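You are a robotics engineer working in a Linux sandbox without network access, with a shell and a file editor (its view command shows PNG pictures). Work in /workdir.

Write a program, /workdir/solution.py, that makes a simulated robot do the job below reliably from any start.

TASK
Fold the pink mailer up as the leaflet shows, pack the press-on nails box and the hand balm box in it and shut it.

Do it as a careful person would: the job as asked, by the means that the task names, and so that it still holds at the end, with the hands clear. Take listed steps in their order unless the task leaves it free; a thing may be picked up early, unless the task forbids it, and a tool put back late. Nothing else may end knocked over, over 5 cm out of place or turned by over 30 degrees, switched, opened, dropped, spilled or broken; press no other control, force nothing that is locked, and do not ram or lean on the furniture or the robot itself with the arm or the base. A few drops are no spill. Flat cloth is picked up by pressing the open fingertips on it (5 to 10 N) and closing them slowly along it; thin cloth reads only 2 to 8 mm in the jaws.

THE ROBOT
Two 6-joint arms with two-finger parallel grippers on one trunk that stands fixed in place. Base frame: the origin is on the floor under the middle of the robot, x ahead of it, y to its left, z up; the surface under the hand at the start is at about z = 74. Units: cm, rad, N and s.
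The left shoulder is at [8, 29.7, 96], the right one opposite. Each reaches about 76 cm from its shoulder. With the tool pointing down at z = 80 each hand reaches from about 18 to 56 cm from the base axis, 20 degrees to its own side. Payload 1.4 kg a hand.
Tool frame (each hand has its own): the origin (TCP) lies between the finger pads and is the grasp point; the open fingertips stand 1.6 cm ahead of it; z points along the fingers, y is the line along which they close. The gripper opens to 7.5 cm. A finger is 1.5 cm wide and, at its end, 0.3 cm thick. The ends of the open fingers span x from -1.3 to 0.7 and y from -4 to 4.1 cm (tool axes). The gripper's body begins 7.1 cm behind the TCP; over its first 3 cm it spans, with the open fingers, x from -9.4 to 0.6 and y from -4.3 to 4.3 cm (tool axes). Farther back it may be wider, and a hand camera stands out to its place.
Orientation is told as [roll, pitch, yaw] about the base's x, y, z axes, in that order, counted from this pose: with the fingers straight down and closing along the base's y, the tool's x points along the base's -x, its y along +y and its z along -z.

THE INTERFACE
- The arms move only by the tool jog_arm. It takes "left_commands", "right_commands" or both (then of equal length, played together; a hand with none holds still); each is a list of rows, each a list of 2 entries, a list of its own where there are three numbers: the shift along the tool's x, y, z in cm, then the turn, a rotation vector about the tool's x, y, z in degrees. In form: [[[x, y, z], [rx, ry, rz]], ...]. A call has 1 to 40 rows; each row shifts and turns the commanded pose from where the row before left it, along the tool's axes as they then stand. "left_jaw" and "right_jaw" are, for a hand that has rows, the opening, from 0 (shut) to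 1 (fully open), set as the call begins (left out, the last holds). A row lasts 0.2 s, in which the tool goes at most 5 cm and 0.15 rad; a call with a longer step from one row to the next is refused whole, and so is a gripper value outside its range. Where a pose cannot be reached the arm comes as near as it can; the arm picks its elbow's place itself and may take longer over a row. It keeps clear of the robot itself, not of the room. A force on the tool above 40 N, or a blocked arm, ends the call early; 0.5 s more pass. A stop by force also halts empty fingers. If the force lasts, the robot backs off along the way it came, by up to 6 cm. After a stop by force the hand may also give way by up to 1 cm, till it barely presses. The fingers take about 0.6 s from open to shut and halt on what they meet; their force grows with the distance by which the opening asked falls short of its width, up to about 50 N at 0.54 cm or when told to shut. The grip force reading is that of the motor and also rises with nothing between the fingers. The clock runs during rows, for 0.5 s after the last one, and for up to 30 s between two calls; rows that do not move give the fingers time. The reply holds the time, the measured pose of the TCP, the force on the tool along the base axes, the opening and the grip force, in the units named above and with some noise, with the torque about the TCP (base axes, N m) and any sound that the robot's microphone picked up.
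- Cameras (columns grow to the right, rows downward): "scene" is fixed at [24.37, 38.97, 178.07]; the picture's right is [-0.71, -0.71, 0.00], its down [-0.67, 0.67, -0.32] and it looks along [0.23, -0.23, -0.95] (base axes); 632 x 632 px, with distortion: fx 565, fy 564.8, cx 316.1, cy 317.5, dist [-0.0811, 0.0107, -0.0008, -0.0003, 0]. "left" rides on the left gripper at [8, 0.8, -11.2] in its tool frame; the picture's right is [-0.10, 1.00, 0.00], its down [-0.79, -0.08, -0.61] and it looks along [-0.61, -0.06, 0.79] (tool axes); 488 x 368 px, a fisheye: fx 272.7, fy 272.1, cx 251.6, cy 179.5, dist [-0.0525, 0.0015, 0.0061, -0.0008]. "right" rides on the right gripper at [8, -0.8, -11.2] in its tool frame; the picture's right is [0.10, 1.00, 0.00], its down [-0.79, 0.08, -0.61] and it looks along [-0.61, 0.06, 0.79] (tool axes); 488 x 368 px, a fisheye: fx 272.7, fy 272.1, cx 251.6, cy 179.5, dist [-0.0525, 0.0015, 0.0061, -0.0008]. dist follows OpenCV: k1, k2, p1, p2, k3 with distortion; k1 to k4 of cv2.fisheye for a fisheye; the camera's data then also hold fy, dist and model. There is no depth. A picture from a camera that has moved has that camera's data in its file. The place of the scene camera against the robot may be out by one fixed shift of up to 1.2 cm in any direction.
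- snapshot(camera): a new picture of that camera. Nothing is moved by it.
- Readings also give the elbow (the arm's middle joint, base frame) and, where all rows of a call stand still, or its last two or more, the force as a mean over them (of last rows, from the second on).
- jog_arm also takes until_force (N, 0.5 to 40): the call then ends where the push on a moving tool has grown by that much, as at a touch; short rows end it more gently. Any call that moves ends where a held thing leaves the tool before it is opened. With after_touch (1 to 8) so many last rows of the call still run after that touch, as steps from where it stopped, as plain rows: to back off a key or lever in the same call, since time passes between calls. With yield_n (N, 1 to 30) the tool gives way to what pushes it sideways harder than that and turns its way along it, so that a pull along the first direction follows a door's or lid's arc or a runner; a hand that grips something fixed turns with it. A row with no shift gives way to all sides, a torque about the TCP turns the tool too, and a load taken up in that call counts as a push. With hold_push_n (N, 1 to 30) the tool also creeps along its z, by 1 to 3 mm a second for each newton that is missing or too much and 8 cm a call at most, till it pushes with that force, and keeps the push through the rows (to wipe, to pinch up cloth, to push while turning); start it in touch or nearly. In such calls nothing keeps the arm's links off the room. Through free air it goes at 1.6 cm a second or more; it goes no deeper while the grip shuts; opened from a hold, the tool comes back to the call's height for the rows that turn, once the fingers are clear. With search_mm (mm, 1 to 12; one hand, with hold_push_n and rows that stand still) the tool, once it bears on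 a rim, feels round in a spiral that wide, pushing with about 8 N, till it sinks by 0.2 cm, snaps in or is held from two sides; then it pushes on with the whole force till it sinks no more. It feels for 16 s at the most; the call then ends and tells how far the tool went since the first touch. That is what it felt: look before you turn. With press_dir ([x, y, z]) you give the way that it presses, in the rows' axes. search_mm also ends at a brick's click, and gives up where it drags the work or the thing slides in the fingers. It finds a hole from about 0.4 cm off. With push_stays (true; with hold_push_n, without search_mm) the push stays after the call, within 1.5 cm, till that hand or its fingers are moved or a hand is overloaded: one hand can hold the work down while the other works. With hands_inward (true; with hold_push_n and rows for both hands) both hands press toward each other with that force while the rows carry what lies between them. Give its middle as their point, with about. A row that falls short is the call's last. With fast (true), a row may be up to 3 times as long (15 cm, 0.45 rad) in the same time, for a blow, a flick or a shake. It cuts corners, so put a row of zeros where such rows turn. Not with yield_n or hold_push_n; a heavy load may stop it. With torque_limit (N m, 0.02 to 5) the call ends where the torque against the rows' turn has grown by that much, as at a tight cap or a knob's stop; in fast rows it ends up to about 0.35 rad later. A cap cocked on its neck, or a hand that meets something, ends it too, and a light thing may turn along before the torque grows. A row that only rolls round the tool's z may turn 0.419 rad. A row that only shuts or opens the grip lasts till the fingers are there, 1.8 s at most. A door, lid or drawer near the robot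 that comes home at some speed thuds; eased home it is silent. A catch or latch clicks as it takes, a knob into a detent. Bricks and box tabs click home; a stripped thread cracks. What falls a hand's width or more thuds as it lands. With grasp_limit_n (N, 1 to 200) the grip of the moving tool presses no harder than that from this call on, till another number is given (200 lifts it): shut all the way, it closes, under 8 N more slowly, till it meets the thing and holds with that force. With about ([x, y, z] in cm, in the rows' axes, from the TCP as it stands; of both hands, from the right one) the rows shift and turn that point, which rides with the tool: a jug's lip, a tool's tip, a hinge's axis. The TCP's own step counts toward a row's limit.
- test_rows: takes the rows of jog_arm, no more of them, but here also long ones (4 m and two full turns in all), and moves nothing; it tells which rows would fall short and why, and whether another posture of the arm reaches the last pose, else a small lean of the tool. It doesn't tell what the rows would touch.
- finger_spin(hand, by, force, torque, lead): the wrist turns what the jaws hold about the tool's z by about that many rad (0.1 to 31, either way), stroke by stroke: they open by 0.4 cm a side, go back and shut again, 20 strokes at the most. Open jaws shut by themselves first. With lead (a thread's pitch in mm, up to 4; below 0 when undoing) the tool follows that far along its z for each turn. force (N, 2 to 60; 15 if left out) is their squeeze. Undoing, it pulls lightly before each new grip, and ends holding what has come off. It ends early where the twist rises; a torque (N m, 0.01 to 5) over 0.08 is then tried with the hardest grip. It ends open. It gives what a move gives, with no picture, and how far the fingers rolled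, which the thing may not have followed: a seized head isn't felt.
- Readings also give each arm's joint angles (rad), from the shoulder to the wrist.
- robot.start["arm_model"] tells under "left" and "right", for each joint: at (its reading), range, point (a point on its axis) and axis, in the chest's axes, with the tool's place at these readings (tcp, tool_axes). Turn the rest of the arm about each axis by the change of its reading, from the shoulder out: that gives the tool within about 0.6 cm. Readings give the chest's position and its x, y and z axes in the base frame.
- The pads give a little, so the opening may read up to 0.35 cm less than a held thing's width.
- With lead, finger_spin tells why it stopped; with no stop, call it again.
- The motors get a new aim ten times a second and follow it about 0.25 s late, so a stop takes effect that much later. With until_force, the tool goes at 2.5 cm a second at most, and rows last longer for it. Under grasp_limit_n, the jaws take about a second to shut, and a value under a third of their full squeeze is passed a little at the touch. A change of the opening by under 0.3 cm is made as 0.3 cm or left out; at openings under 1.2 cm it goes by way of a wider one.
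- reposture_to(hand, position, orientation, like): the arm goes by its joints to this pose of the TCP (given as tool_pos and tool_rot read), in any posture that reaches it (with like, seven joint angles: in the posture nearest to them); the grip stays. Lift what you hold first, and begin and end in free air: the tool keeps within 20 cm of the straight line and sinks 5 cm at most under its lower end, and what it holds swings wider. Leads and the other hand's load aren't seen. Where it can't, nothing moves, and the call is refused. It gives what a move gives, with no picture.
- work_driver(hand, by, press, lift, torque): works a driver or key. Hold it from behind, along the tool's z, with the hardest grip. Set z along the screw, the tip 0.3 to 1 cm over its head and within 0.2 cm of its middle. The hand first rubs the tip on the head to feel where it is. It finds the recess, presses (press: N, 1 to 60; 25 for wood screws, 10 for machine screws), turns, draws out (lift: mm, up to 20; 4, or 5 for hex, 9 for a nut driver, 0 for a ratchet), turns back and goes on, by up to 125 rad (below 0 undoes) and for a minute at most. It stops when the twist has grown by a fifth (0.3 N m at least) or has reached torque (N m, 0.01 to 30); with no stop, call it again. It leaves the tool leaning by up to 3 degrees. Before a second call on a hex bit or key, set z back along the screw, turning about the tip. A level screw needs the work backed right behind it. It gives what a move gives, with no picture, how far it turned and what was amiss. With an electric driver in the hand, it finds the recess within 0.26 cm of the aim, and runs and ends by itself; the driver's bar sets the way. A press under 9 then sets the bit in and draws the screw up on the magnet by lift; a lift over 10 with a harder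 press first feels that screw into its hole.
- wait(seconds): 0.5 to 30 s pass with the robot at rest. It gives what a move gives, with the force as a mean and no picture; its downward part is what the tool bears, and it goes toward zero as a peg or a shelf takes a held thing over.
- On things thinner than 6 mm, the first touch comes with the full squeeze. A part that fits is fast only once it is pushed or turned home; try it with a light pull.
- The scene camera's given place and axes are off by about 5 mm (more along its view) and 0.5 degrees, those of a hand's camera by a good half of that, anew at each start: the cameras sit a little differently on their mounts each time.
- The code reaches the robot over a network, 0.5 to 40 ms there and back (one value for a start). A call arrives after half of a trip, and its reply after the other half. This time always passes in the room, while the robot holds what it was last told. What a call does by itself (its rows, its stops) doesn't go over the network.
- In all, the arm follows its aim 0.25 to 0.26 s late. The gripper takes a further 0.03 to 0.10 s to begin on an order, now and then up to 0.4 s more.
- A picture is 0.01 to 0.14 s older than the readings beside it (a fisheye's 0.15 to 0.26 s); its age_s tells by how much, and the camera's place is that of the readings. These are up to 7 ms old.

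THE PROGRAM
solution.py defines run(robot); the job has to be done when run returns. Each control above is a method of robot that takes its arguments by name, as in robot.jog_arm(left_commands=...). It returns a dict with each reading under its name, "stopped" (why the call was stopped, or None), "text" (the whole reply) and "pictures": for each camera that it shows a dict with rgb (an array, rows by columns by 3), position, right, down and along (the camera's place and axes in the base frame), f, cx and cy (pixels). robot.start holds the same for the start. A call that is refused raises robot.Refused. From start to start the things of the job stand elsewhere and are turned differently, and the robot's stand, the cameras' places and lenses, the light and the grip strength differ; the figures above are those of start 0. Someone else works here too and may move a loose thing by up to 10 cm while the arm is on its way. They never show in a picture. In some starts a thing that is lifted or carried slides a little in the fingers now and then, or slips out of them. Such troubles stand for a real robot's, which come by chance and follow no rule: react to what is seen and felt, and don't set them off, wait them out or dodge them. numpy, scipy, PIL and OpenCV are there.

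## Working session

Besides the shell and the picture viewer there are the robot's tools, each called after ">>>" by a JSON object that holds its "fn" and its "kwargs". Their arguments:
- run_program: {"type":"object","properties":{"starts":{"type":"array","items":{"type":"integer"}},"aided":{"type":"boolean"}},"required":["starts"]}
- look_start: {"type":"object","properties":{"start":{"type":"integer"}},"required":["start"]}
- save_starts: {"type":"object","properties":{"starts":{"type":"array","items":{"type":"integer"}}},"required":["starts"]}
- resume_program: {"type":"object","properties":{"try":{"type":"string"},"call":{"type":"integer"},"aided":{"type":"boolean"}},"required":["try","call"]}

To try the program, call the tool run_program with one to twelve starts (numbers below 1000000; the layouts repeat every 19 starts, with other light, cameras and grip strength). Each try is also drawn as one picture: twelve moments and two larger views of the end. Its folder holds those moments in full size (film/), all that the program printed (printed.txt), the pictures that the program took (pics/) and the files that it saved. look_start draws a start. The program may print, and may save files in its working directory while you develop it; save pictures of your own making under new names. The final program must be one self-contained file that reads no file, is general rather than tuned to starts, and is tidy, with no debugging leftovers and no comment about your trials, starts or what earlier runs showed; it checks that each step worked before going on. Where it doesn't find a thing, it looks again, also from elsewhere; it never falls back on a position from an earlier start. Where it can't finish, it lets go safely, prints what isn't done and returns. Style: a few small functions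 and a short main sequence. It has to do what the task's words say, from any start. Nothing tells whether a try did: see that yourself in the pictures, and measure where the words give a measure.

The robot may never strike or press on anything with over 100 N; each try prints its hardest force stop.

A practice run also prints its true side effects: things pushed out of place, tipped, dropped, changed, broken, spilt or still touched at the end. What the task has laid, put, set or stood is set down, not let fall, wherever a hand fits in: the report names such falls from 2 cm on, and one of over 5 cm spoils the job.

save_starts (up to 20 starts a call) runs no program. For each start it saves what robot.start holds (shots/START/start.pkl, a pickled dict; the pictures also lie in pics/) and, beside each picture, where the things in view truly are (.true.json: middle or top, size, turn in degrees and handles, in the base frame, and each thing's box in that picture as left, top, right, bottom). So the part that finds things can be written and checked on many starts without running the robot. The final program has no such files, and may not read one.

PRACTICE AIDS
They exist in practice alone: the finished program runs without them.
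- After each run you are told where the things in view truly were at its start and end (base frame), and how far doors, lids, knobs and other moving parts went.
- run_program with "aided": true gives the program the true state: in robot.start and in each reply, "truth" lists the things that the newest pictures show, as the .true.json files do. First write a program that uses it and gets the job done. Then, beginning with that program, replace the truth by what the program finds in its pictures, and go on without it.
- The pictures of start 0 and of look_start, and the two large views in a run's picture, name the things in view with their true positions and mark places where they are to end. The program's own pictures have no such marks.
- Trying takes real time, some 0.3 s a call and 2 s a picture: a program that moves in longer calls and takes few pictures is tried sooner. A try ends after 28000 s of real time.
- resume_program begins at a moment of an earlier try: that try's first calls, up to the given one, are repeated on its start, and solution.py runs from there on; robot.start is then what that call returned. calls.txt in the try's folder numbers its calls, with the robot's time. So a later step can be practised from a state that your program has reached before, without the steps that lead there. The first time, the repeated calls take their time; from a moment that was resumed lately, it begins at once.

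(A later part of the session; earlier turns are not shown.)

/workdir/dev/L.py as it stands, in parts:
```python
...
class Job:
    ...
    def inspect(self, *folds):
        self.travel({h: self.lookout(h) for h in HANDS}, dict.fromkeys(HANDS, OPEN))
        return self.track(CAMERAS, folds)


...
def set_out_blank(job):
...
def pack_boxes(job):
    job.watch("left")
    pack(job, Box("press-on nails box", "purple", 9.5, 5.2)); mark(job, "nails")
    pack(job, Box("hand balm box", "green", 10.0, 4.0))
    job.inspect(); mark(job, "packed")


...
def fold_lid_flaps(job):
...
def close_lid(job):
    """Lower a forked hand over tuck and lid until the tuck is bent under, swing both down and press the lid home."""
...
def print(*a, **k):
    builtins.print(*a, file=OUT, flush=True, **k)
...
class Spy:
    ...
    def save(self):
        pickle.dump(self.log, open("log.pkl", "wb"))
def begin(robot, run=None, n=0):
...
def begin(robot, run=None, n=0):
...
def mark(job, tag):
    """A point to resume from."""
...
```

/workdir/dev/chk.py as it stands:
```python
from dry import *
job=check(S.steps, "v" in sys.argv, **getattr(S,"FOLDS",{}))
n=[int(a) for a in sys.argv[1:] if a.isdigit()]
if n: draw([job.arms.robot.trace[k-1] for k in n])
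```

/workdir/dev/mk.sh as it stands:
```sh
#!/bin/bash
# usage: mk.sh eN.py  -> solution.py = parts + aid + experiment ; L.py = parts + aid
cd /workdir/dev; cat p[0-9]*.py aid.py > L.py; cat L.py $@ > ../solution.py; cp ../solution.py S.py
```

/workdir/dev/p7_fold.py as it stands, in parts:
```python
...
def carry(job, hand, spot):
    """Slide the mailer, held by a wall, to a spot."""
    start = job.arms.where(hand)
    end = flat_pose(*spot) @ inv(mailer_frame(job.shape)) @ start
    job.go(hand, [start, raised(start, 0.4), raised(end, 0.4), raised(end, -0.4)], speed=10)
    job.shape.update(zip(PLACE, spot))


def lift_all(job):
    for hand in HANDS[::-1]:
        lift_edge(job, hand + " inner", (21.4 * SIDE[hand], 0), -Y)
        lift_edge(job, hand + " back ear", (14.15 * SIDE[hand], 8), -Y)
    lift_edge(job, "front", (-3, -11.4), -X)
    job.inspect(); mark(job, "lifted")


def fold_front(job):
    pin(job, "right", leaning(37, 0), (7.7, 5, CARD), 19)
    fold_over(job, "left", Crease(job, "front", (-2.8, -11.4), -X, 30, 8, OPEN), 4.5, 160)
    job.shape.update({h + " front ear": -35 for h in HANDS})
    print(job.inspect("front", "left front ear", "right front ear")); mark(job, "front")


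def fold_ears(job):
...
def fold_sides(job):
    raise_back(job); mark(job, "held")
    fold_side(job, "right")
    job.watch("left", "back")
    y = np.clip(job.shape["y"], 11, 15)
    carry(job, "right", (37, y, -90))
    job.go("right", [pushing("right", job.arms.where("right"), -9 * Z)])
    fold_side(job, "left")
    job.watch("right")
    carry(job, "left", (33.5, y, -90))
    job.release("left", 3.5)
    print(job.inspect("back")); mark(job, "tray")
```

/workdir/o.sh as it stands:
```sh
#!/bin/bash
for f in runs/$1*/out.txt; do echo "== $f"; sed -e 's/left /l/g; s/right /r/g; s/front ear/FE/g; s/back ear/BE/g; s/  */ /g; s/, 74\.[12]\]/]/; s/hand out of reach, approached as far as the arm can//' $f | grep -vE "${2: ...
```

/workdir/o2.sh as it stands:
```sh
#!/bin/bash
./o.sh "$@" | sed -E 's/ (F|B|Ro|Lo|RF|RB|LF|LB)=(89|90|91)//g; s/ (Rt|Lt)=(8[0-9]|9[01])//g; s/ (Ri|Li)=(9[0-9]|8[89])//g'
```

```bash
cd /workdir/dev; python3 - <<'EOF'
s=open('p7_fold.py').read()
s=s.replace('carry(job, "left", (33.5, y, -90))','carry(job, "left", (34, 15, -88))')
open('p7_fold.py','w').write(s)
EOF
cat > e8.py <<'EOF'


TRACE = False
def steps(job):
    lift_all(job)
    fold_front(job)
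    fold_ears(job)
    fold_sides(job)


def run(robot):
    job = begin(robot)
    try:
        set_out_blank(job)
        steps(job)
        pack_boxes(job)
        fold_lid_flaps(job)
        close_lid(job)
        print(job.inspect()); mark(job, "shut")
    except Exception:
        print(traceback.format_exc()[-600:])
    finally:
        job.arms.robot.save()
EOF
./mk.sh e8.py && cat dry.py && timeout 500 python3 chk.py
```

```text
"""Kinematic dry run: job = dry(spot, folds); call steps; prints per move: joint room, hand-hand gap, table/plate clearance, card hits."""
import robot_dev, sys
import S
from S import *
from scipy.spatial import cKDTree
def hand_points(hand, w):
    P, tag = [], []
    for b in np.arange(0, 8.8, 0.5):
        x0 = np.interp(b, [0, 5, 6.5], [-.55, -5.3, -9.4]); th = np.interp(b, [0, 7.3], [.3, 2.85])
        for x in np.linspace(x0, .6, int((.6 - x0) / .5) + 2):
            for s in (-1, 1):
                for t in np.linspace(0, th, int(th / .6) + 2):
                    P.append((x, s * (w / 2 + t), 1.6 - b)); tag.append("tip" if b < 1.1 else "fing")
    for x in np.arange(-9.4, .7, 1):
        for y in np.linspace(-4.3, 4.3, 9):
            for z in (-7.1, -8.1, -9.1, -10.1): P.append((x, y, z)); tag.append("body")
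    for a in range(0, 360, 20):
        for z in np.arange(-10, -20.1, -1): P.append((-4.4 + 3.1 * cos(a), 3.1 * sin(a), z)); tag.append("motor")
        for e in range(-75, 76, 25): P.append((8 + 1.9 * cos(a) * cos(e), -.8 * SIDE[hand] + 1.9 * sin(a) * cos(e), -11.6 + 1.9 * sin(e))); tag.append("cam")
    for t in np.linspace(0, 1, 16): P.append((-1.5 + 9.5 * t, 0, -13 + 1.4 * t)); tag.append("cam")
    return np.array(P), np.array(tag)
def card_hits(P, tag, shape, margin=0.0):
    out = {}
    for n, F in panel_frames(shape).items():
        if n is None: continue
        Q = apply(inv(F), P); o = np.array(PANELS[n][2], np.float32)
        near = np.nonzero((abs(Q[:, 2]) < 0.27) & (Q[:, 0] > o[:, 0].min() - margin) & (Q[:, 0] < o[:, 0].max() + margin) & (Q[:, 1] > o[:, 1].min() - margin) & (Q[:, 1] < o[:, 1].max() + margin) & ((tag != "tip") | (P[:, 2] > TABLE + 1)))[0]
        if abs(F[2, 2]) > .99 and F[2, 3] < TABLE + .5: continue
        for i in near:
            d = cv2.pointPolygonTest(o, (float(Q[i, 0]), float(Q[i, 1])), True)
            if d > -margin: out[n + ":" + tag[i]] = max(out.get(n + ":" + tag[i], -9), d)
    return out
class Fake:
    Refused = ValueError
    def __init__(self):
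        self.start = pickle.load(open("/workdir/shots/8/start.pkl", "rb")); self.r = dict(self.start); self.t = 0; self.log = []; self.verbose = True; self.was = None; self.worst = {}
        self.T = {h: pose(Rotation.from_euler("xyz", self.r[h + "_tool_rot"]).as_matrix() @ DOWN, self.r[h + "_tool_pos"]) for h in HANDS}; self.w = dict.fromkeys(HANDS, 7.5); self.trace = []
    def reply(self):
        r = dict(self.r, time_s=round(self.t, 1), stopped=None, text="click")
        for h, T in self.T.items():
            r[h + "_tool_pos"], r[h + "_tool_rot"], r[h + "_gripper_width"] = T[:3, 3], Rotation.from_matrix(T[:3, :3] @ DOWN).as_euler("xyz"), max(self.w[h], .25)
        return r
    def wait(self, seconds): self.t += seconds; return self.reply()
    def reposture_to(self, hand, position, orientation):
        self.T[hand] = pose(Rotation.from_euler("xyz", orientation).as_matrix() @ DOWN, position); self.t += 1.5; return self.reply()
    def jog_arm(self, **kw):
        n = max(len(kw.get(h + "_commands", [])) for h in HANDS); self.t += .2 * n + .5
        wide = {h: hand_points(h, self.w[h])[0] for h in HANDS}
        for h in HANDS:
            if h + "_jaw" in kw:
                assert h + "_commands" in kw and 0 <= kw[h + "_jaw"] <= 1
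                self.w[h] = 5.1 if kw.get("grasp_limit_n") == 7.9 else 7.5 * kw[h + "_jaw"]
        H = {h: hand_points(h, self.w[h]) for h in HANDS}; m = {}; hits = {}
        def low(k, v): m[k] = min(m.get(k, 99), v)
        for k in range(n):
            P = {}
            for h in HANDS:
                if h + "_commands" in kw:
                    p, r = kw[h + "_commands"][k]; assert norm(p) <= 5 and norm(r) <= 8.59
                    self.T[h] = self.T[h] @ pose(turn(r), p)
                P[h] = apply(self.T[h], H[h][0]); tag = H[h][1]
                if h + "_commands" in kw:
                    low("table", P[h][(tag != "tip") & (tag != "fing"), 2].min() - TABLE)
                    Q = np.vstack([P[h], apply(self.T[h], wide[h])]); low("plate", np.maximum(Q[:, 0] - 15, Q[:, 2] - 84.5).min())
                for key, d in card_hits(P[h], tag, self.job.shape, .4).items() if h + '_commands' in kw or self.job.shape != self.was else ():
                    key = h[0].upper() + ">" + key; hits[key] = max(hits.get(key, (-9, 0)), (round(d, 1), k))
            low("hands", cKDTree(P["left"][::2]).query(P["right"][::2])[0].min())
            self.trace.append((dict(self.T), dict(self.w), dict(self.job.shape)))
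        m.update(self.room); self.room.clear(); self.was = dict(self.job.shape)
        f = sys._getframe(1); names = []
        while f:
            if f.f_code.co_name not in ("move", "go", "<module>"): names.append(f"{f.f_code.co_name}:{f.f_lineno - f.f_code.co_firstlineno}")
            f = f.f_back
        lim = dict(table=1, plate=1.8, hands=2.2, lJ6=11, rJ6=11, lJ4=8, rJ4=8); names = [x for x in names[::-1] if not x.startswith(("run:", "check:", "<"))]
        where = ">".join(names[-3:] if names and names[-1].startswith("travel") else names[-2:]).replace(">travel:5", "T"); self.seen[where] = self.seen.get(where, 0) + (where != getattr(self, "last", 0)); self.last = where
        rec = REPORT.setdefault((where, self.seen[where]), {"#": len(self.trace)})
        for k, v in m.items():
            if v < lim.get(k, 4) and (k == "table") == self.nominal: rec[k] = min(rec.get(k, (99,)), (round(v, 1), self.name))
        for k, v in hits.items():
            if self.nominal and v[0] > -0.25 and (self.verbose or not k.endswith("tip")) and not (k.endswith("fing") and k[:-4] + "tip" in hits and not self.verbose): rec[k] = max(rec.get(k, (-9,)), (v[0], self.name + str(v[1])))
        return self.reply()
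def dry(spot, verbose=True, **folds):
    R = Fake(); job = R.job = Job(R); R.verbose = verbose; R.room = {}
    job.shape.update(zip(PLACE, spot)); job.shape.update({k.replace("_", " "): v for k, v in folds.items()})
    old = job.arms.command
    def command(h, T):
        q = inverse(h, T); room = np.minimum(q - JOINT_LOW, JOINT_HIGH - q); k = f"{h[0]}J{room.argmin() + 1}"
        R.room[k] = min(R.room.get(k, 99), room.min() - 10 * norm((forward(h, q) - T)[:3, 3])); return old(h, T)
    job.arms.command = command
    job.arms.where = lambda h: UNPUSH.get(job.arms.goal[h].round(3).tobytes(), job.arms.goal[h])
    def see_box(job, box, camera):
        inside = norm((job.arms.goal["right"] - mailer_frame(job.shape))[:2, 3]) < 4
        box.frame = mailer_frame(job.shape) if inside else flat_pose(*getattr(S, "BOXES", dict(purple=(57, -14.2, 16), green=(54.5, -5.2, 16)))[box.colour], 74.8); return True
    S.see_box = see_box; S.holding = lambda *a: True
    job.track = lambda *a, **k: 1.0
    S.trace = S.mark = S.show = S.probe = lambda *a, **k: 0
    S.state = lambda *a, **k: (None, {})
    for h, s in SIDE.items(): job.arms.reposture(h, job.lookout(h))
    R.seen, R.nominal, R.name = {}, False, ""
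    return job
def draw(items, eyes=((-60, 0, 20), (0, -60, 12), (0.1, 0, 60)), path="/workdir/v/a.png", scale=8, size=(400, 300), centre=(0, 3, 6)):
    """items: list of (T dict, w dict, shape); orthographic views from base-frame directions."""
    rows = []
    for T, w, shape in items:
        ims = []
        for e in eyes:
            f = unit(e); r = unit(np.cross(Z, f)); u = np.cross(f, r); c = apply(mailer_frame(shape), centre)
            px = lambda P: np.round(np.c_[(P - c) @ r * scale + size[0] / 2, size[1] / 2 - (P - c) @ u * scale]).astype(np.int32)
            im = np.full((size[1], size[0], 3), 255, np.uint8)
            for h in T:
                for x, y in px(apply(T[h], hand_points(h, w[h])[0])): cv2.circle(im, (int(x), int(y)), 1, (220, 160, 100) if h == "left" else (120, 200, 120), -1)
            for n, F in panel_frames(shape).items():
                if n: cv2.polylines(im, [px(apply(F, EDGES[n]))], True, (120, 0, 220), 1, cv2.LINE_AA)
            ims.append(im)
        rows.append(np.hstack(ims))
    cv2.imwrite(path, np.vstack(rows))

REPORT = {}; UNPUSH = {}; LAG = S.JOINT_LAG
ALL = dict(a=(35.5, 8, -87), b=(34.4, 22, -94), c=(37, 16, -82), d=(34.3, 17, -79), e=(33.5, 15, -90), f=(35, 16.5, -86), g=(32, 13.5, -94))
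def check(program, verbose=False, spots=getattr(S, "SPOTS", "abcd"), **folds):
    real, loud = S.pushing, S.print; S.print = lambda *a, **k: None
    for name in spots:
        for nominal in (False, True):
            S.JOINT_LAG = LAG * (not nominal)
            S.pushing = (lambda h, T, *a: T) if nominal else lambda h, T, *a: (P := real(h, T, *a), UNPUSH.update({P.round(3).tobytes(): T}))[0]
            job = dry(ALL[name], verbose, **folds); job.arms.robot.nominal, job.arms.robot.name = nominal, name; job.arms.robot.save = lambda: 0
            program(job)
    S.pushing, S.print = real, loud
    for (where, k), rec in REPORT.items():
        if len(rec) > 1: print(f"#{rec.pop('#')} {where}({k})", " ".join(f"{key}={v[0]}{v[1]}" for key, v in rec.items()))
    print("time", round(job.arms.robot.t)); REPORT.clear()
    return jobTraceback (most recent call last):
  File "/workdir/dev/chk.py", line 2, in <module>
    job=check(S.steps, "v" in sys.argv, **getattr(S,"FOLDS",{}))
  File "/workdir/dev/dry.py", line 127, in check
    program(job)
    ~~~~~~~^^^^^
  File "/workdir/dev/S.py", line 1218, in steps
    lift_all(job)
    ~~~~~~~~^^^^^
  File "/workdir/dev/S.py", line 866, in lift_all
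    lift_edge(job, "front", (-3, -11.4), -X)
    ~~~~~~~~~^^^^^^^^^^^^^^^^^^^^^^^^^^^^^^^
  File "/workdir/dev/S.py", line 732, in lift_edge
    raise Trouble(f"the {panel} panel would not lift")
S.Trouble: the front panel would not lift
```

```bash
cd /workdir/dev && sed -i 's/self.w\[h\] = 5.1 if/self.w[h] = 5.4 if/' dry.py && timeout 560 python3 chk.py
```

```text
#183 lift_edge:3>nip_edge:14(5) plate=1.8d
#235 fold_front:2>fold_over:3>travel:8(1) plate=1.7d
#240 fold_front:2>fold_over:4(1) plate=1.7d
#261 fold_front:4>inspect:1>travel:6(1) hands=1.6a
#283 fold_ears:3>swing_flap:8>travel:7(1) plate=0.4d
#285 fold_ears:3>swing_flap:8>travel:8(1) plate=1.2d
#287 fold_ears:3>swing_flap:9(1) plate=-1.1d
#289 swing_flap:10>sweep:5(1) lJ6=3.7b plate=0.7d
#305 fold_ears:3>swing_flap:16(1) lJ6=6.5b
#316 fold_ears:5>inspect:1>travel:7(1) lJ6=10.8b
#344 swing_flap:10>sweep:5(2) R>right front ear:fing=0.9d0
#482 fold_ears:8>fold_over:9(2) hands=1.9b
#550 raise_back:18>swing_held:4(1) L>lid:body=0.1a10 L>tuck:body=-0.1a10
#644 fold_side:3>roll_side:11(1) R>right inner:fing=2.8d0
#658 fold_side:4>seat_tabs:7(1) R>right rim:fing=0.3d1
#659 fold_sides:2>fold_side:5(1) R>right rim:fing=0.3d0
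#680 fold_sides:5>carry:4(1) R>right rim:fing=0.3d4 R>right wing:fing=2.3b4 R>right wing:body=2.0b6 R>front:fing=0.0c4
#682 steps:4>fold_sides:6(1) R>right rim:fing=0.3d0
#717 fold_side:2>fold_over:9(2) R>right rim:fing=0.3d6
#732 fold_side:3>roll_side:11(2) R>right rim:fing=0.3d2 L>left inner:fing=2.8d0
#742 fold_side:3>roll_side:14(2) R>right rim:fing=0.3d1
#745 fold_side:4>seat_tabs:7(2) L>left rim:fing=0.3d1
#746 fold_sides:7>fold_side:5(1) L>left rim:fing=0.3d0
#747 fold_side:6>release:1(2) R>right rim:fing=0.3d0
#768 fold_sides:9>carry:4(1) L>left rim:fing=0.3d4
#769 fold_sides:10>release:1(1) L>left rim:fing=0.3d0
time 298
```

>>> {"fn": "run_program", "kwargs": {"starts": [1,4,7,10,12,17], "aided": true}}

```text
start 1: the program ran to its end; ended at 366 s after 327 calls; force stops 0; side effects: order box left back ear is still touched; picture: runs/057_start1/film.png
truly, at the start (base frame, cm): pink mailer middle [31.6, 16.9, 74.1], turned -119.0 degrees; press-on nails box middle [58.2, -20.2, 75.6], turned -137.0 degrees; pink mailer inside top [31.9, 16.7, 74.3], turned -119.0 degrees; hand balm box middle [64.6, -27.0, 75.6], turned -137.0 degrees; guest towel middle [33.6, -44.0, 76.1], its own corners [[29.2, -39.2, 74.3], [35.2, -45.5, 74.6], [41.5, -54.0, 74.6], [38.8, -33.4, 74.5]], 35% lying open; pink mailer back wall middle [39.1, 12.7, 74.1], turned to -0.0 degrees (shut 90.0, open 0.0); pink mailer left outer wall middle [37.6, 27.5, 74.1], turned to -0.0 degrees (shut 90.0, open 0.0); pink mailer left back ear middle [44.6, 22.8, 74.1], turned to 0.0 degrees (shut 90.0, open 0.0); pink mailer front wall middle [24.2, 21.0, 74.1], turned to 0.0 degrees (shut 90.0, open 0.0); pink mailer left wall top middle [39.2, 30.4,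 74.1], turned to 0.0 degrees (shut 90.0, open 0.0); pink mailer left front ear middle [29.9, 31.0, 74.1], turned to -0.0 degrees (shut 90.0, open 0.0); pink mailer lid middle [46.4, 8.6, 74.1], turned to -0.0 degrees (shut 90.0, open 0.0); pink mailer right outer wall middle [25.6, 6.2, 74.1], turned to -0.0 degrees (shut 90.0, open 0.0); pink mailer left inner wall middle [40.7, 33.1, 74.1], turned to 0.0 degrees (shut 90.0, open 0.0); pink mailer right back ear middle [33.3, 2.7, 74.1], turned to 0.0 degrees (shut 90.0, open 0.0); pink mailer left lid wing middle [51.5, 17.5, 74.1], turned to 0.0 degrees (shut 90.0, open 0.0)
truly, at the end (base frame, cm): pink mailer middle [39.2, 10.5, 74.1], turned -95.0 degrees; press-on nails box middle [58.2, -20.2, 75.6], turned -137.0 degrees; pink mailer inside top [39.6, 10.5, 74.3], turned -95.0 degrees; hand balm box middle [64.6, -27.0, 75.6], turned -137.0 degrees; pink mailer left back ear middle [43.0, 18.8, 76.8], turned to 99.0 degrees (shut 90.0, open 0.0); pink mailer left outer wall middle [40.3, 22.7, 74.2], turned to 0.1 degrees (shut 90.0, open 0.0); pink mailer left front ear middle [36.6, 19.4, 77.1], turned to 98.0 degrees (shut 90.0, open 0.0); pink mailer left wall top middle [40.6, 25.9, 74.2], turned to 1.9 degrees (shut 90.0, open 0.0); pink mailer left lid wing middle [45.5, 20.3, 85.5], turned to 0.0 degrees (shut 90.0, open 0.0); pink mailer back wall middle [44.7, 10.0, 77.1], turned to 91.8 degrees (shut 90.0, open 0.0); pink mailer right wall top middle [38.0, -2.6, 78.9], turned to 4.4 degrees (shut 90.0, open 0.0); pink mailer right inner wall middle [37.9, -3.5, 82.0], turned to 20.4 degrees (shut 90.0, open 0.0); pink mailer left inner wall middle [40.9, 29.0, 74.9], turned to 12.2 degrees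 (shut 90.0, open 0.0); pink mailer right outer wall middle [38.2, -0.6, 76.4], turned to 50.8 degrees (shut 90.0, open 0.0); pink mailer lid middle [44.6, 10.0, 85.4], turned to -1.3 degrees (shut 90.0, open 0.0); pink mailer front wall middle [33.3, 11.1, 77.0], turned to 85.3 degrees (shut 90.0, open 0.0)
truly, parts that move: pink mailer back wall turns from 90 (shut) to 0 (open) degrees: -0 at the start, -0.1 to 92 on the way, 91.8 at the end; pink mailer left outer wall turns from 90 (shut) to 0 (open) degrees: -0 at the start, -0.1 to 0.6 on the way, 0.1 at the end; pink mailer left back ear turns from 90 (shut) to 0 (open) degrees: 0 at the start, 0 to 172 on the way, 99 at the end; pink mailer front wall turns from 90 (shut) to 0 (open) degrees: 0 at the start, 0 to 148.6 on the way, 85.3 at the end; pink mailer left wall top turns from 90 (shut) to 0 (open) degrees: 0 at the start, 0 to 6.9 on the way, 1.9 at the end; pink mailer left front ear turns from 90 (shut) to 0 (open) degrees: -0 at the start, -34.3 to 172 on the way, 98 at the end; pink mailer lid turns from 90 (shut) to 0 (open) degrees: -0 at the start, -1.3 to 0.1 on the way, -1.3 at the end; pink mailer right outer wall turns from 90 (shut) to 0 (open) degrees: -0 at the start, -0.1 to 91 on the way, 50.8 at the end

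start 4: the program ran to its end; ended at 410 s after 369 calls; force stops 0; side effects: order box left back ear is still touched; picture: runs/057_start4/film.png
truly, at the start (base frame, cm): pink mailer middle [41.3, 6.8, 74.1], turned -120.0 degrees; press-on nails box middle [57.3, -21.1, 75.6], turned -113.0 degrees; pink mailer inside top [41.7, 6.6, 74.3], turned -120.0 degrees; hand balm box middle [65.9, -24.7, 75.6], turned -113.0 degrees; pink mailer front wall middle [33.9, 11.1, 74.1], turned to 0.0 degrees (shut 90.0, open 0.0); pink mailer right front ear middle [28.3, 1.1, 74.1], turned to -0.0 degrees (shut 90.0, open 0.0); pink mailer right inner wall middle [31.9, -9.3, 74.1], turned to 0.0 degrees (shut 90.0, open 0.0); pink mailer left front ear middle [39.8, 21.0, 74.1], turned to -0.0 degrees (shut 90.0, open 0.0); pink mailer right outer wall middle [35.2, -3.8, 74.1], turned to -0.0 degrees (shut 90.0, open 0.0); pink mailer right wall top middle [33.5, -6.6, 74.1], turned to 0.0 degrees (shut 90.0, open 0.0); pink mailer left outer wall middle [47.5, 17.4, 74.1], turned to -0.0 degrees (shut 90.0, open 0.0); pink mailer back wall middle [48.7, 2.5, 74.1], turned to -0.0 degrees (shut 90.0, open 0.0); pink mailer right back ear middle [42.8, -7.3, 74.1], turned to 0.0 degrees (shut 90.0, open 0.0); pink mailer left wall top middle [49.1, 20.2, 74.1], turned to 0.0 degrees (shut 90.0, open 0.0); pink mailer right lid wing middle [50.9, -10.7, 74.1], turned to 0.0 degrees (shut 90.0, open 0.0); pink mailer left back ear middle [54.4, 12.5, 74.1], turned to 0.0 degrees (shut 90.0, open 0.0)
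truly, at the end (base frame, cm): pink mailer middle [35.1, 12.3, 74.1], turned -87.0 degrees; press-on nails box middle [57.3, -21.1, 75.6], turned -113.0 degrees; pink mailer inside top [35.5, 12.4, 74.3], turned -87.0 degrees; hand balm box middle [65.9, -24.7, 75.6], turned -113.0 degrees; pink mailer left back ear middle [37.9, 21.3, 77.0], turned to 94.8 degrees (shut 90.0, open 0.0); pink mailer left outer wall middle [34.5, 24.6, 74.2], turned to 0.3 degrees (shut 90.0, open 0.0); pink mailer left front ear middle [31.2, 20.7, 77.2], turned to 99.5 degrees (shut 90.0, open 0.0); pink mailer left wall top middle [34.3, 27.8, 74.2], turned to 0.3 degrees (shut 90.0, open 0.0); pink mailer left lid wing middle [40.8, 23.0, 85.5], turned to -0.0 degrees (shut 90.0, open 0.0); pink mailer right wall top middle [35.8, -2.4, 76.6], turned to 63.9 degrees (shut 90.0, open 0.0); pink mailer back wall middle [40.8, 12.6, 77.1], turned to 87.8 degrees (shut 90.0, open 0.0); pink mailer right inner wall middle [35.8, -1.9, 79.8], turned to 16.0 degrees (shut 90.0, open 0.0); pink mailer left inner wall middle [34.1, 31.0, 74.7], turned to 9.1 degrees (shut 90.0, open 0.0); pink mailer right outer wall middle [35.7, 0.3, 75.2], turned to 21.5 degrees (shut 90.0, open 0.0); pink mailer lid middle [41.3, 12.7, 85.4], turned to -1.2 degrees (shut 90.0, open 0.0); pink mailer front wall middle [29.1, 12.1, 77.0], turned to 84.2 degrees (shut 90.0, open 0.0)
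truly, parts that move: pink mailer front wall turns from 90 (shut) to 0 (open) degrees: 0 at the start, 0 to 145.9 on the way, 84.2 at the end; pink mailer right front ear turns from 90 (shut) to 0 (open) degrees: -0 at the start, -26.3 to 172 on the way, 83.7 at the end; pink mailer right inner wall turns from 90 (shut) to 0 (open) degrees: 0 at the start, 0 to 38.9 on the way, 16 at the end; pink mailer left front ear turns from 90 (shut) to 0 (open) degrees: -0 at the start, -26.3 to 172 on the way, 99.5 at the end; pink mailer right outer wall turns from 90 (shut) to 0 (open) degrees: -0 at the start, -0.2 to 91.2 on the way, 21.5 at the end; pink mailer right wall top turns from 90 (shut) to 0 (open) degrees: 0 at the start, -0.1 to 121.6 on the way, 63.9 at the end; pink mailer left outer wall turns from 90 (shut) to 0 (open) degrees: -0 at the start, -0 to 0.7 on the way, 0.3 at the end; pink mailer back wall turns from 90 (shut) to 0 (open) degrees: -0 at the start, -0 to 88 on the way, 87.8 at the end

start 7: the program ran to its end; ended at 598 s after 534 calls; force stops 0; side effects: none; picture: runs/057_start7/film.png
truly, at the start (base frame, cm): pink mailer middle [37.1, 5.5, 74.1], turned -66.0 degrees; press-on nails box middle [49.1, -24.0, 75.6], turned 175.0 degrees; pink mailer inside top [37.5, 5.7, 74.3], turned -66.0 degrees; hand balm box middle [48.3, -33.3, 75.6], turned 175.0 degrees; pink mailer left outer wall middle [32.1, 16.7, 74.1], turned to -0.0 degrees (shut 90.0, open 0.0); pink mailer front wall middle [29.3, 2.0, 74.1], turned to 0.0 degrees (shut 90.0, open 0.0); pink mailer left front ear middle [24.7, 12.6, 74.1], turned to -0.0 degrees (shut 90.0, open 0.0); pink mailer left wall top middle [30.8, 19.7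, 74.1], turned to 0.0 degrees (shut 90.0, open 0.0); pink mailer back wall middle [44.9, 9.0, 74.1], turned to -0.0 degrees (shut 90.0, open 0.0); pink mailer left back ear middle [40.1, 19.4, 74.1], turned to 0.0 degrees (shut 90.0, open 0.0); pink mailer left inner wall middle [29.5, 22.6, 74.1], turned to 0.0 degrees (shut 90.0, open 0.0); pink mailer right front ear middle [34.1, -8.4, 74.1], turned to -0.0 degrees (shut 90.0, open 0.0); pink mailer right outer wall middle [42.1, -5.7, 74.1], turned to -0.0 degrees (shut 90.0, open 0.0); pink mailer right back ear middle [49.5, -1.5, 74.1], turned to 0.0 degrees (shut 90.0, open 0.0); pink mailer lid middle [52.6, 12.4, 74.1], turned to -0.0 degrees (shut 90.0, open 0.0); pink mailer left lid wing middle [48.5, 21.9, 74.1], turned to 0.0 degrees (shut 90.0, open 0.0)
truly, at the end (base frame, cm): pink mailer middle [36.1, 15.0, 74.1], turned -93.0 degrees; pink mailer left wall top middle [36.6, 24.0, 80.0], turned to 81.3 degrees (shut 90.0, open 0.0); pink mailer right wall top middle [35.7, 6.0, 80.0], turned to 81.3 degrees (shut 90.0, open 0.0); pink mailer left outer wall middle [36.6, 24.3, 77.1], turned to 89.6 degrees (shut 90.0, open 0.0); pink mailer right outer wall middle [35.7, 5.6, 77.1], turned to 89.6 degrees (shut 90.0, open 0.0); pink mailer left inner wall middle [36.5, 23.6, 77.2], turned to 97.9 degrees (shut 90.0, open 0.0); pink mailer right inner wall middle [35.7, 6.3, 77.2], turned to 97.9 degrees (shut 90.0, open 0.0); pink mailer right lid wing middle [35.8, 7.2, 77.6], turned to 100.1 degrees (shut 90.0, open 0.0); pink mailer front wall middle [30.4, 15.3, 77.0], turned to 89.1 degrees (shut 90.0, open 0.0); pink mailer tuck flap middle [30.7, 15.2, 76.9], turned to 88.4 degrees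 (shut 90.0, open 0.0); pink mailer lid middle [36.1, 15.0, 79.7], turned to 91.1 degrees (shut 90.0, open 0.0); pink mailer back wall middle [41.7, 14.7, 77.1], turned to 91.3 degrees (shut 90.0, open 0.0); staff t-shirt middle [35.6, 58.8, 79.0], its own corners (two of the hem, then the upper outer ends) [[39.9, 68.8, 74.6], [38.1, 65.5, 74.5], [31.6, 68.5, 77.5], [33.1, 68.5, 74.8]], the middle of its top edge [33.4, 53.0, 82.2], 12% lying open; wash tub middle [35.0, 58.5, 78.0], turned 0.0 degrees; order board middle [48.7, -28.5, 74.4], turned 175.0 degrees
truly, parts that move: pink mailer left outer wall turns from 90 (shut) to 0 (open) degrees: -0 at the start, -0.2 to 90.9 on the way, 89.6 at the end; pink mailer front wall turns from 90 (shut) to 0 (open) degrees: 0 at the start, 0 to 159.6 on the way, 89.1 at the end; pink mailer left front ear turns from 90 (shut) to 0 (open) degrees: -0 at the start, -73.7 to 172 on the way, 89.5 at the end; pink mailer left wall top turns from 90 (shut) to 0 (open) degrees: 0 at the start, 0 to 98 on the way, 81.3 at the end; pink mailer back wall turns from 90 (shut) to 0 (open) degrees: -0 at the start, -0 to 91.3 on the way, 91.3 at the end; pink mailer left back ear turns from 90 (shut) to 0 (open) degrees: 0 at the start, 0 to 172 on the way, 89.5 at the end; pink mailer left inner wall turns from 90 (shut) to 0 (open) degrees: 0 at the start, 0 to 106.4 on the way, 97.9 at the end; pink mailer right front ear turns from 90 (shut) to 0 (open) degrees: -0 at the start, -73.7 to 172 on the way, 89.5 at the end

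start 10: the program ran to its end; ended at 370 s after 332 calls; force stops 0; side effects: order box left back ear is still touched; picture: runs/057_start10/film.png
truly, at the start (base frame, cm): pink mailer middle [23.1, 21.4, 74.1], turned -75.0 degrees; press-on nails box middle [42.0, -9.3, 75.6], turned -92.0 degrees; pink mailer inside top [23.5, 21.5, 74.3], turned -75.0 degrees; hand balm box middle [51.3, -9.6, 75.6], turned -92.0 degrees; pink mailer back wall middle [31.3, 23.7, 74.1], turned to -0.0 degrees (shut 90.0, open 0.0); pink mailer lid middle [39.4, 25.9, 74.1], turned to -0.0 degrees (shut 90.0, open 0.0); pink mailer right back ear middle [34.2, 12.5, 74.1], turned to 0.0 degrees (shut 90.0, open 0.0); pink mailer right lid wing middle [42.2, 15.9, 74.1], turned to 0.0 degrees (shut 90.0, open 0.0); pink mailer right outer wall middle [26.3, 9.6, 74.1], turned to -0.0 degrees (shut 90.0, open 0.0); pink mailer left back ear middle [28.2, 34.7, 74.1], turned to 0.0 degrees (shut 90.0, open 0.0); guest towel middle [23.6, -39.0, 76.1], its own corners [[19.2, -34.2, 74.3], [25.2, -40.5, 74.6], [31.5, -49.0, 74.6], [28.8, -28.4, 74.5]], 35% lying open; pink mailer left lid wing middle [36.8, 35.9, 74.1], turned to 0.0 degrees (shut 90.0, open 0.0); pink mailer tuck flap middle [47.2, 28.0, 74.1], turned to -0.0 degrees (shut 90.0, open 0.0); pink mailer right wall top middle [27.2, 6.5, 74.1], turned to 0.0 degrees (shut 90.0, open 0.0); pink mailer left outer wall middle [19.8, 33.2, 74.1], turned to -0.0 degrees (shut 90.0, open 0.0); pink mailer front wall middle [14.9, 19.1, 74.1], turned to 0.0 degrees (shut 90.0, open 0.0)
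truly, at the end (base frame, cm): pink mailer middle [34.8, 23.0, 74.1], turned -91.0 degrees; press-on nails box middle [42.0, -9.3, 75.6], turned -92.0 degrees; hand balm box middle [51.3, -9.6, 75.6], turned -92.0 degrees; pink mailer left back ear middle [38.0, 31.6, 76.9], turned to 97.5 degrees (shut 90.0, open 0.0); pink mailer left front ear middle [31.6, 31.6, 76.9], turned to 99.4 degrees (shut 90.0, open 0.0); pink mailer left outer wall middle [34.9, 35.2, 74.2], turned to 0.4 degrees (shut 90.0, open 0.0); pink mailer right wall top middle [34.6, 9.8, 78.9], turned to 4.2 degrees (shut 90.0, open 0.0); pink mailer left lid wing middle [40.5, 33.3, 85.5], turned to 0.0 degrees (shut 90.0, open 0.0); pink mailer left wall top middle [34.9, 38.5, 74.2], turned to 0.3 degrees (shut 90.0, open 0.0); pink mailer right inner wall middle [34.6, 8.8, 81.9], turned to 17.2 degrees (shut 90.0, open 0.0); pink mailer back wall middle [40.4, 22.9, 77.1], turned to 90.7 degrees (shut 90.0, open 0.0); pink mailer right outer wall middle [34.7, 11.8, 76.4], turned to 50.9 degrees (shut 90.0, open 0.0); pink mailer left inner wall middle [34.9, 41.6, 74.8], turned to 12.2 degrees (shut 90.0, open 0.0); pink mailer lid middle [40.4, 22.9, 85.4], turned to -1.6 degrees (shut 90.0, open 0.0); pink mailer front wall middle [29.1, 23.1, 77.0], turned to 89.7 degrees (shut 90.0, open 0.0); pink mailer right front ear middle [31.5, 14.5, 76.9], turned to 99.6 degrees (shut 90.0, open 0.0)
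truly, parts that move: pink mailer back wall turns from 90 (shut) to 0 (open) degrees: -0 at the start, -0 to 90.8 on the way, 90.7 at the end; pink mailer lid turns from 90 (shut) to 0 (open) degrees: -0 at the start, -1.9 to 0.4 on the way, -1.6 at the end; pink mailer right back ear turns from 90 (shut) to 0 (open) degrees: 0 at the start, 0 to 172 on the way, 100.1 at the end; pink mailer right lid wing turns from 90 (shut) to 0 (open) degrees: 0 at the start, -4.8 to 0.2 on the way, -2.1 at the end; pink mailer right outer wall turns from 90 (shut) to 0 (open) degrees: -0 at the start, -0.2 to 90.9 on the way, 50.9 at the end; pink mailer left back ear turns from 90 (shut) to 0 (open) degrees: 0 at the start, 0 to 172 on the way, 97.5 at the end; pink mailer left lid wing turns from 90 (shut) to 0 (open) degrees: 0 at the start, 0 to 0.1 on the way, 0 at the end; pink mailer tuck flap turns from 90 (shut) to 0 (open) degrees: -0 at the start, -0.9 to -0 on the way, -0.9 at the end

start 12: the program ran to its end; ended at 371 s after 331 calls; force stops 1, the hardest at 40 N; side effects: order box left back ear is still touched; order box right inner is still touched; picture: runs/057_start12/film.png
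truly, at the start (base frame, cm): pink mailer middle [38.9, 15.9, 74.1], turned -80.0 degrees; press-on nails box middle [49.1, -14.3, 75.6], turned -118.0 degrees; pink mailer inside top [39.3, 16.0, 74.3], turned -80.0 degrees; hand balm box middle [57.3, -18.7, 75.6], turned -118.0 degrees; pink mailer front wall middle [30.5, 14.4, 74.1], turned to 0.0 degrees (shut 90.0, open 0.0); guest towel middle [33.6, -44.0, 76.1], its own corners [[29.2, -39.2, 74.3], [35.2, -45.5, 74.6], [41.5, -54.0, 74.6], [38.8, -33.4, 74.5]], 35% lying open; pink mailer left front ear middle [28.5, 25.7, 74.1], turned to -0.0 degrees (shut 90.0, open 0.0); pink mailer left outer wall middle [36.7, 28.0, 74.1], turned to -0.0 degrees (shut 90.0, open 0.0); pink mailer back wall middle [47.3, 17.5, 74.1], turned to -0.0 degrees (shut 90.0, open 0.0); pink mailer left wall top middle [36.1, 31.2, 74.1], turned to 0.0 degrees (shut 90.0, open 0.0); pink mailer left back ear middle [45.1, 28.7, 74.1], turned to 0.0 degrees (shut 90.0, open 0.0); pink mailer right front ear middle [32.6, 3.1, 74.1], turned to -0.0 degrees (shut 90.0, open 0.0); pink mailer left inner wall middle [35.5, 34.3, 74.1], turned to 0.0 degrees (shut 90.0, open 0.0); pink mailer right outer wall middle [41.1, 3.9, 74.1], turned to -0.0 degrees (shut 90.0, open 0.0); pink mailer right back ear middle [49.2, 6.1, 74.1], turned to 0.0 degrees (shut 90.0, open 0.0); pink mailer right wall top middle [41.6, 0.7, 74.1], turned to 0.0 degrees (shut 90.0, open 0.0)
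truly, at the end (base frame, cm): pink mailer middle [35.8, 15.5, 74.2], turned -91.0 degrees; press-on nails box middle [49.1, -14.3, 75.6], turned -118.0 degrees; pink mailer inside top [36.2, 15.5, 74.3], turned -91.0 degrees; hand balm box middle [57.3, -18.7, 75.6], turned -118.0 degrees; pink mailer left back ear middle [39.2, 24.1, 77.0], turned to 99.5 degrees (shut 90.0, open 0.0); pink mailer right wall top middle [35.7, 2.6, 79.1], turned to 20.9 degrees (shut 90.0, open 0.0); pink mailer right outer wall middle [35.7, 4.4, 76.5], turned to 53.3 degrees (shut 90.0, open 0.0); pink mailer left front ear middle [32.7, 24.1, 76.9], turned to 99.5 degrees (shut 90.0, open 0.0); pink mailer left outer wall middle [35.9, 27.8, 74.2], turned to 0.1 degrees (shut 90.0, open 0.0); pink mailer right inner wall middle [35.7, 3.3, 82.2], turned to 30.2 degrees (shut 90.0, open 0.0); pink mailer right front ear middle [32.5, 7.0, 76.9], turned to 99.9 degrees (shut 90.0, open 0.0); pink mailer left wall top middle [36.0, 31.0, 74.2], turned to 0.5 degrees (shut 90.0, open 0.0); pink mailer left lid wing middle [42.1, 25.8, 85.5], turned to 0.0 degrees (shut 90.0, open 0.0); pink mailer back wall middle [41.5, 15.5, 77.1], turned to 88.2 degrees (shut 90.0, open 0.0); pink mailer left inner wall middle [36.0, 34.1, 74.9], turned to 14.7 degrees (shut 90.0, open 0.0); pink mailer lid middle [41.9, 15.5, 85.4], turned to -1.5 degrees (shut 90.0, open 0.0)
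truly, parts that move: pink mailer front wall turns from 90 (shut) to 0 (open) degrees: 0 at the start, 0 to 159.3 on the way, 89.7 at the end; pink mailer left front ear turns from 90 (shut) to 0 (open) degrees: -0 at the start, -72.8 to 172 on the way, 99.5 at the end; pink mailer left outer wall turns from 90 (shut) to 0 (open) degrees: -0 at the start, -0.1 to 0.2 on the way, 0.1 at the end; pink mailer back wall turns from 90 (shut) to 0 (open) degrees: -0 at the start, -0.1 to 88.3 on the way, 88.2 at the end; pink mailer left wall top turns from 90 (shut) to 0 (open) degrees: 0 at the start, 0 to 4.5 on the way, 0.5 at the end; pink mailer left back ear turns from 90 (shut) to 0 (open) degrees: 0 at the start, 0 to 172 on the way, 99.5 at the end; pink mailer right front ear turns from 90 (shut) to 0 (open) degrees: -0 at the start, -72.8 to 172 on the way, 99.9 at the end; pink mailer left inner wall turns from 90 (shut) to 0 (open) degrees: 0 at the start, 0 to 40.4 on the way, 14.7 at the end

start 17: the program ran to its end; ended at 370 s after 333 calls; force stops 1, the hardest at 53 N; side effects: order box left back ear is still touched; order box right inner is still touched; picture: runs/057_start17/film.png
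truly, at the start (base frame, cm): pink mailer middle [38.6, 9.8, 74.1], turned -62.0 degrees; press-on nails box middle [60.5, -25.1, 75.6], turned -84.0 degrees; pink mailer inside top [39.0, 10.0, 74.3], turned -62.0 degrees; hand balm box middle [69.8, -24.2, 75.6], turned -84.0 degrees; guest towel middle [33.6, -49.0, 76.1], its own corners [[29.2, -44.2, 74.3], [35.2, -50.5, 74.6], [41.5, -59.0, 74.6], [38.8, -38.4, 74.5]], 35% lying open; pink mailer front wall middle [31.1, 5.7, 74.1], turned to 0.0 degrees (shut 90.0, open 0.0); pink mailer left front ear middle [25.8, 15.9, 74.1], turned to -0.0 degrees (shut 90.0, open 0.0); pink mailer left outer wall middle [32.8, 20.6, 74.1], turned to -0.0 degrees (shut 90.0, open 0.0); pink mailer right front ear middle [36.7, -4.3, 74.1], turned to -0.0 degrees (shut 90.0, open 0.0); pink mailer left wall top middle [31.3, 23.4, 74.1], turned to 0.0 degrees (shut 90.0, open 0.0); pink mailer back wall middle [46.2, 13.8, 74.1], turned to -0.0 degrees (shut 90.0, open 0.0); pink mailer right outer wall middle [44.4, -1.0, 74.1], turned to -0.0 degrees (shut 90.0, open 0.0); pink mailer left back ear middle [40.6, 23.9, 74.1], turned to 0.0 degrees (shut 90.0, open 0.0); pink mailer left inner wall middle [29.8, 26.2, 74.1], turned to 0.0 degrees (shut 90.0, open 0.0); pink mailer right wall top middle [46.0, -3.9, 74.1], turned to 0.0 degrees (shut 90.0, open 0.0); pink mailer right back ear middle [51.5, 3.7, 74.1], turned to 0.0 degrees (shut 90.0, open 0.0)
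truly, at the end (base frame, cm): pink mailer middle [34.3, 12.7, 74.2], turned -88.0 degrees; press-on nails box middle [60.5, -25.1, 75.6], turned -84.0 degrees; hand balm box middle [69.8, -24.2, 75.6], turned -84.0 degrees; pink mailer left back ear middle [37.1, 21.4, 76.9], turned to 99.5 degrees (shut 90.0, open 0.0); pink mailer left outer wall middle [33.8, 25.0, 74.2], turned to 0.1 degrees (shut 90.0, open 0.0); pink mailer right wall top middle [34.8, -0.6, 78.8], turned to 4.3 degrees (shut 90.0, open 0.0); pink mailer left wall top middle [33.7, 28.2, 74.2], turned to 0.6 degrees (shut 90.0, open 0.0); pink mailer left lid wing middle [39.5, 23.2, 85.6], turned to -0.0 degrees (shut 90.0, open 0.0); pink mailer right inner wall middle [34.8, -1.7, 81.8], turned to 16.2 degrees (shut 90.0, open 0.0); pink mailer back wall middle [39.9, 12.9, 77.1], turned to 90.9 degrees (shut 90.0, open 0.0); pink mailer right outer wall middle [34.7, 1.5, 76.4], turned to 49.5 degrees (shut 90.0, open 0.0); pink mailer left front ear middle [26.9, 23.6, 76.9], turned to -32.1 degrees (shut 90.0, open 0.0); pink mailer left inner wall middle [33.6, 31.3, 74.8], turned to 10.2 degrees (shut 90.0, open 0.0); pink mailer lid middle [39.9, 12.9, 85.5], turned to -1.3 degrees (shut 90.0, open 0.0); pink mailer front wall middle [28.6, 12.5, 77.0], turned to 89.3 degrees (shut 90.0, open 0.0); pink mailer right front ear middle [31.4, 4.1, 76.9], turned to 99.7 degrees (shut 90.0, open 0.0)
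truly, parts that move: pink mailer front wall turns from 90 (shut) to 0 (open) degrees: 0 at the start, 0 to 160.5 on the way, 89.3 at the end; pink mailer left front ear turns from 90 (shut) to 0 (open) degrees: -0 at the start, -76.6 to -0 on the way, -32.1 at the end; pink mailer left outer wall turns from 90 (shut) to 0 (open) degrees: -0 at the start, -0.1 to 0.3 on the way, 0.1 at the end; pink mailer right front ear turns from 90 (shut) to 0 (open) degrees: -0 at the start, -76.6 to 172 on the way, 99.7 at the end; pink mailer left wall top turns from 90 (shut) to 0 (open) degrees: 0 at the start, 0 to 12.1 on the way, 0.6 at the end; pink mailer back wall turns from 90 (shut) to 0 (open) degrees: -0 at the start, -0 to 91 on the way, 90.9 at the end; pink mailer right outer wall turns from 90 (shut) to 0 (open) degrees: -0 at the start, -0.1 to 91.2 on the way, 49.5 at the end; pink mailer left back ear turns from 90 (shut) to 0 (open) degrees: 0 at the start, 0 to 172 on the way, 99.5 at the end
```

```bash
cd /workdir; ls runs | tail -7; for r in $(ls runs | tail -6); do ./o2.sh $r '^ (track|[0-9]+ [lr] |\. |box|##)|^[01]\.[0-9]*$' 200 | tail -8; done
```

```text
056_start0
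057_start1
057_start10
057_start12
057_start17
057_start4
057_start7
 ~~~~~~~~~^^^^^^^^^^^^^^
 File "solution.py", line 893, in fold_side
 seat_tabs(job, hand)
 ~~~~~~~~~^^^^^^^^^^^
 File "solution.py", line 851, in seat_tabs
 raise Trouble(f"the {hand} wall's tabs would not click home")
<run_path>.Trouble: the rwall's tabs would not click home

 ~~~~~~~~~^^^^^^^^^^^^^^
 File "solution.py", line 893, in fold_side
 seat_tabs(job, hand)
 ~~~~~~~~~^^^^^^^^^^^
 File "solution.py", line 851, in seat_tabs
 raise Trouble(f"the {hand} wall's tabs would not click home")
<run_path>.Trouble: the rwall's tabs would not click home

 ~~~~~~~~~^^^^^^^^^^^^^^
 File "solution.py", line 893, in fold_side
 seat_tabs(job, hand)
 ~~~~~~~~~^^^^^^^^^^^
 File "solution.py", line 851, in seat_tabs
 raise Trouble(f"the {hand} wall's tabs would not click home")
<run_path>.Trouble: the rwall's tabs would not click home

 ~~~~~~~~~^^^^^^^^^^^^^^
 File "solution.py", line 893, in fold_side
 seat_tabs(job, hand)
 ~~~~~~~~~^^^^^^^^^^^
 File "solution.py", line 851, in seat_tabs
 raise Trouble(f"the {hand} wall's tabs would not click home")
<run_path>.Trouble: the rwall's tabs would not click home

 ~~~~~~~~~^^^^^^^^^^^^^^
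 File "solution.py", line 893, in fold_side
 seat_tabs(job, hand)
 ~~~~~~~~~^^^^^^^^^^^
 File "solution.py", line 851, in seat_tabs
 raise Trouble(f"the {hand} wall's tabs would not click home")
<run_path>.Trouble: the rwall's tabs would not click home

## 459 t=515.1 in 0.45 ([34.0, 14.8], -92.0, 1) lid=1 Lw=172
@@ 468 t=523.9 wing | est 34.3 14.8 -92.0 | true ([34.0, 14.8], -92.0, 0) Lw=100
## 483 t=540.2 round ([34.2, 15.2], -89.0, 0) B=86 lid=-9 Rw=100
## 486 t=545.5 in 0.31 ([34.4, 15.3], -90.0, 0) lid=1 Lw=100 Rw=172
## 492 t=552.4 gripped 0.22 ([34.3, 15.2], -90.0, 0) lid=2 Lw=100 Rw=100 T=-1
## 495 t=559.9 twisted ([34.2, 15.1], -91.0, 0) B=85 lid=-13 Rw=100 T=95
@@ 505 t=570.0 wing | est 34.6 15.3 -92.7 | true ([34.2, 15.2], -93.0, 0) lid=-1 Lw=100 Rw=100 T=49
@@ 534 t=598.0 shut | est 36.4 15.2 -92.5 | true ([36.1, 15.0], -93.0, 0) lid=91 Lw=100 Rw=100 T=88
```

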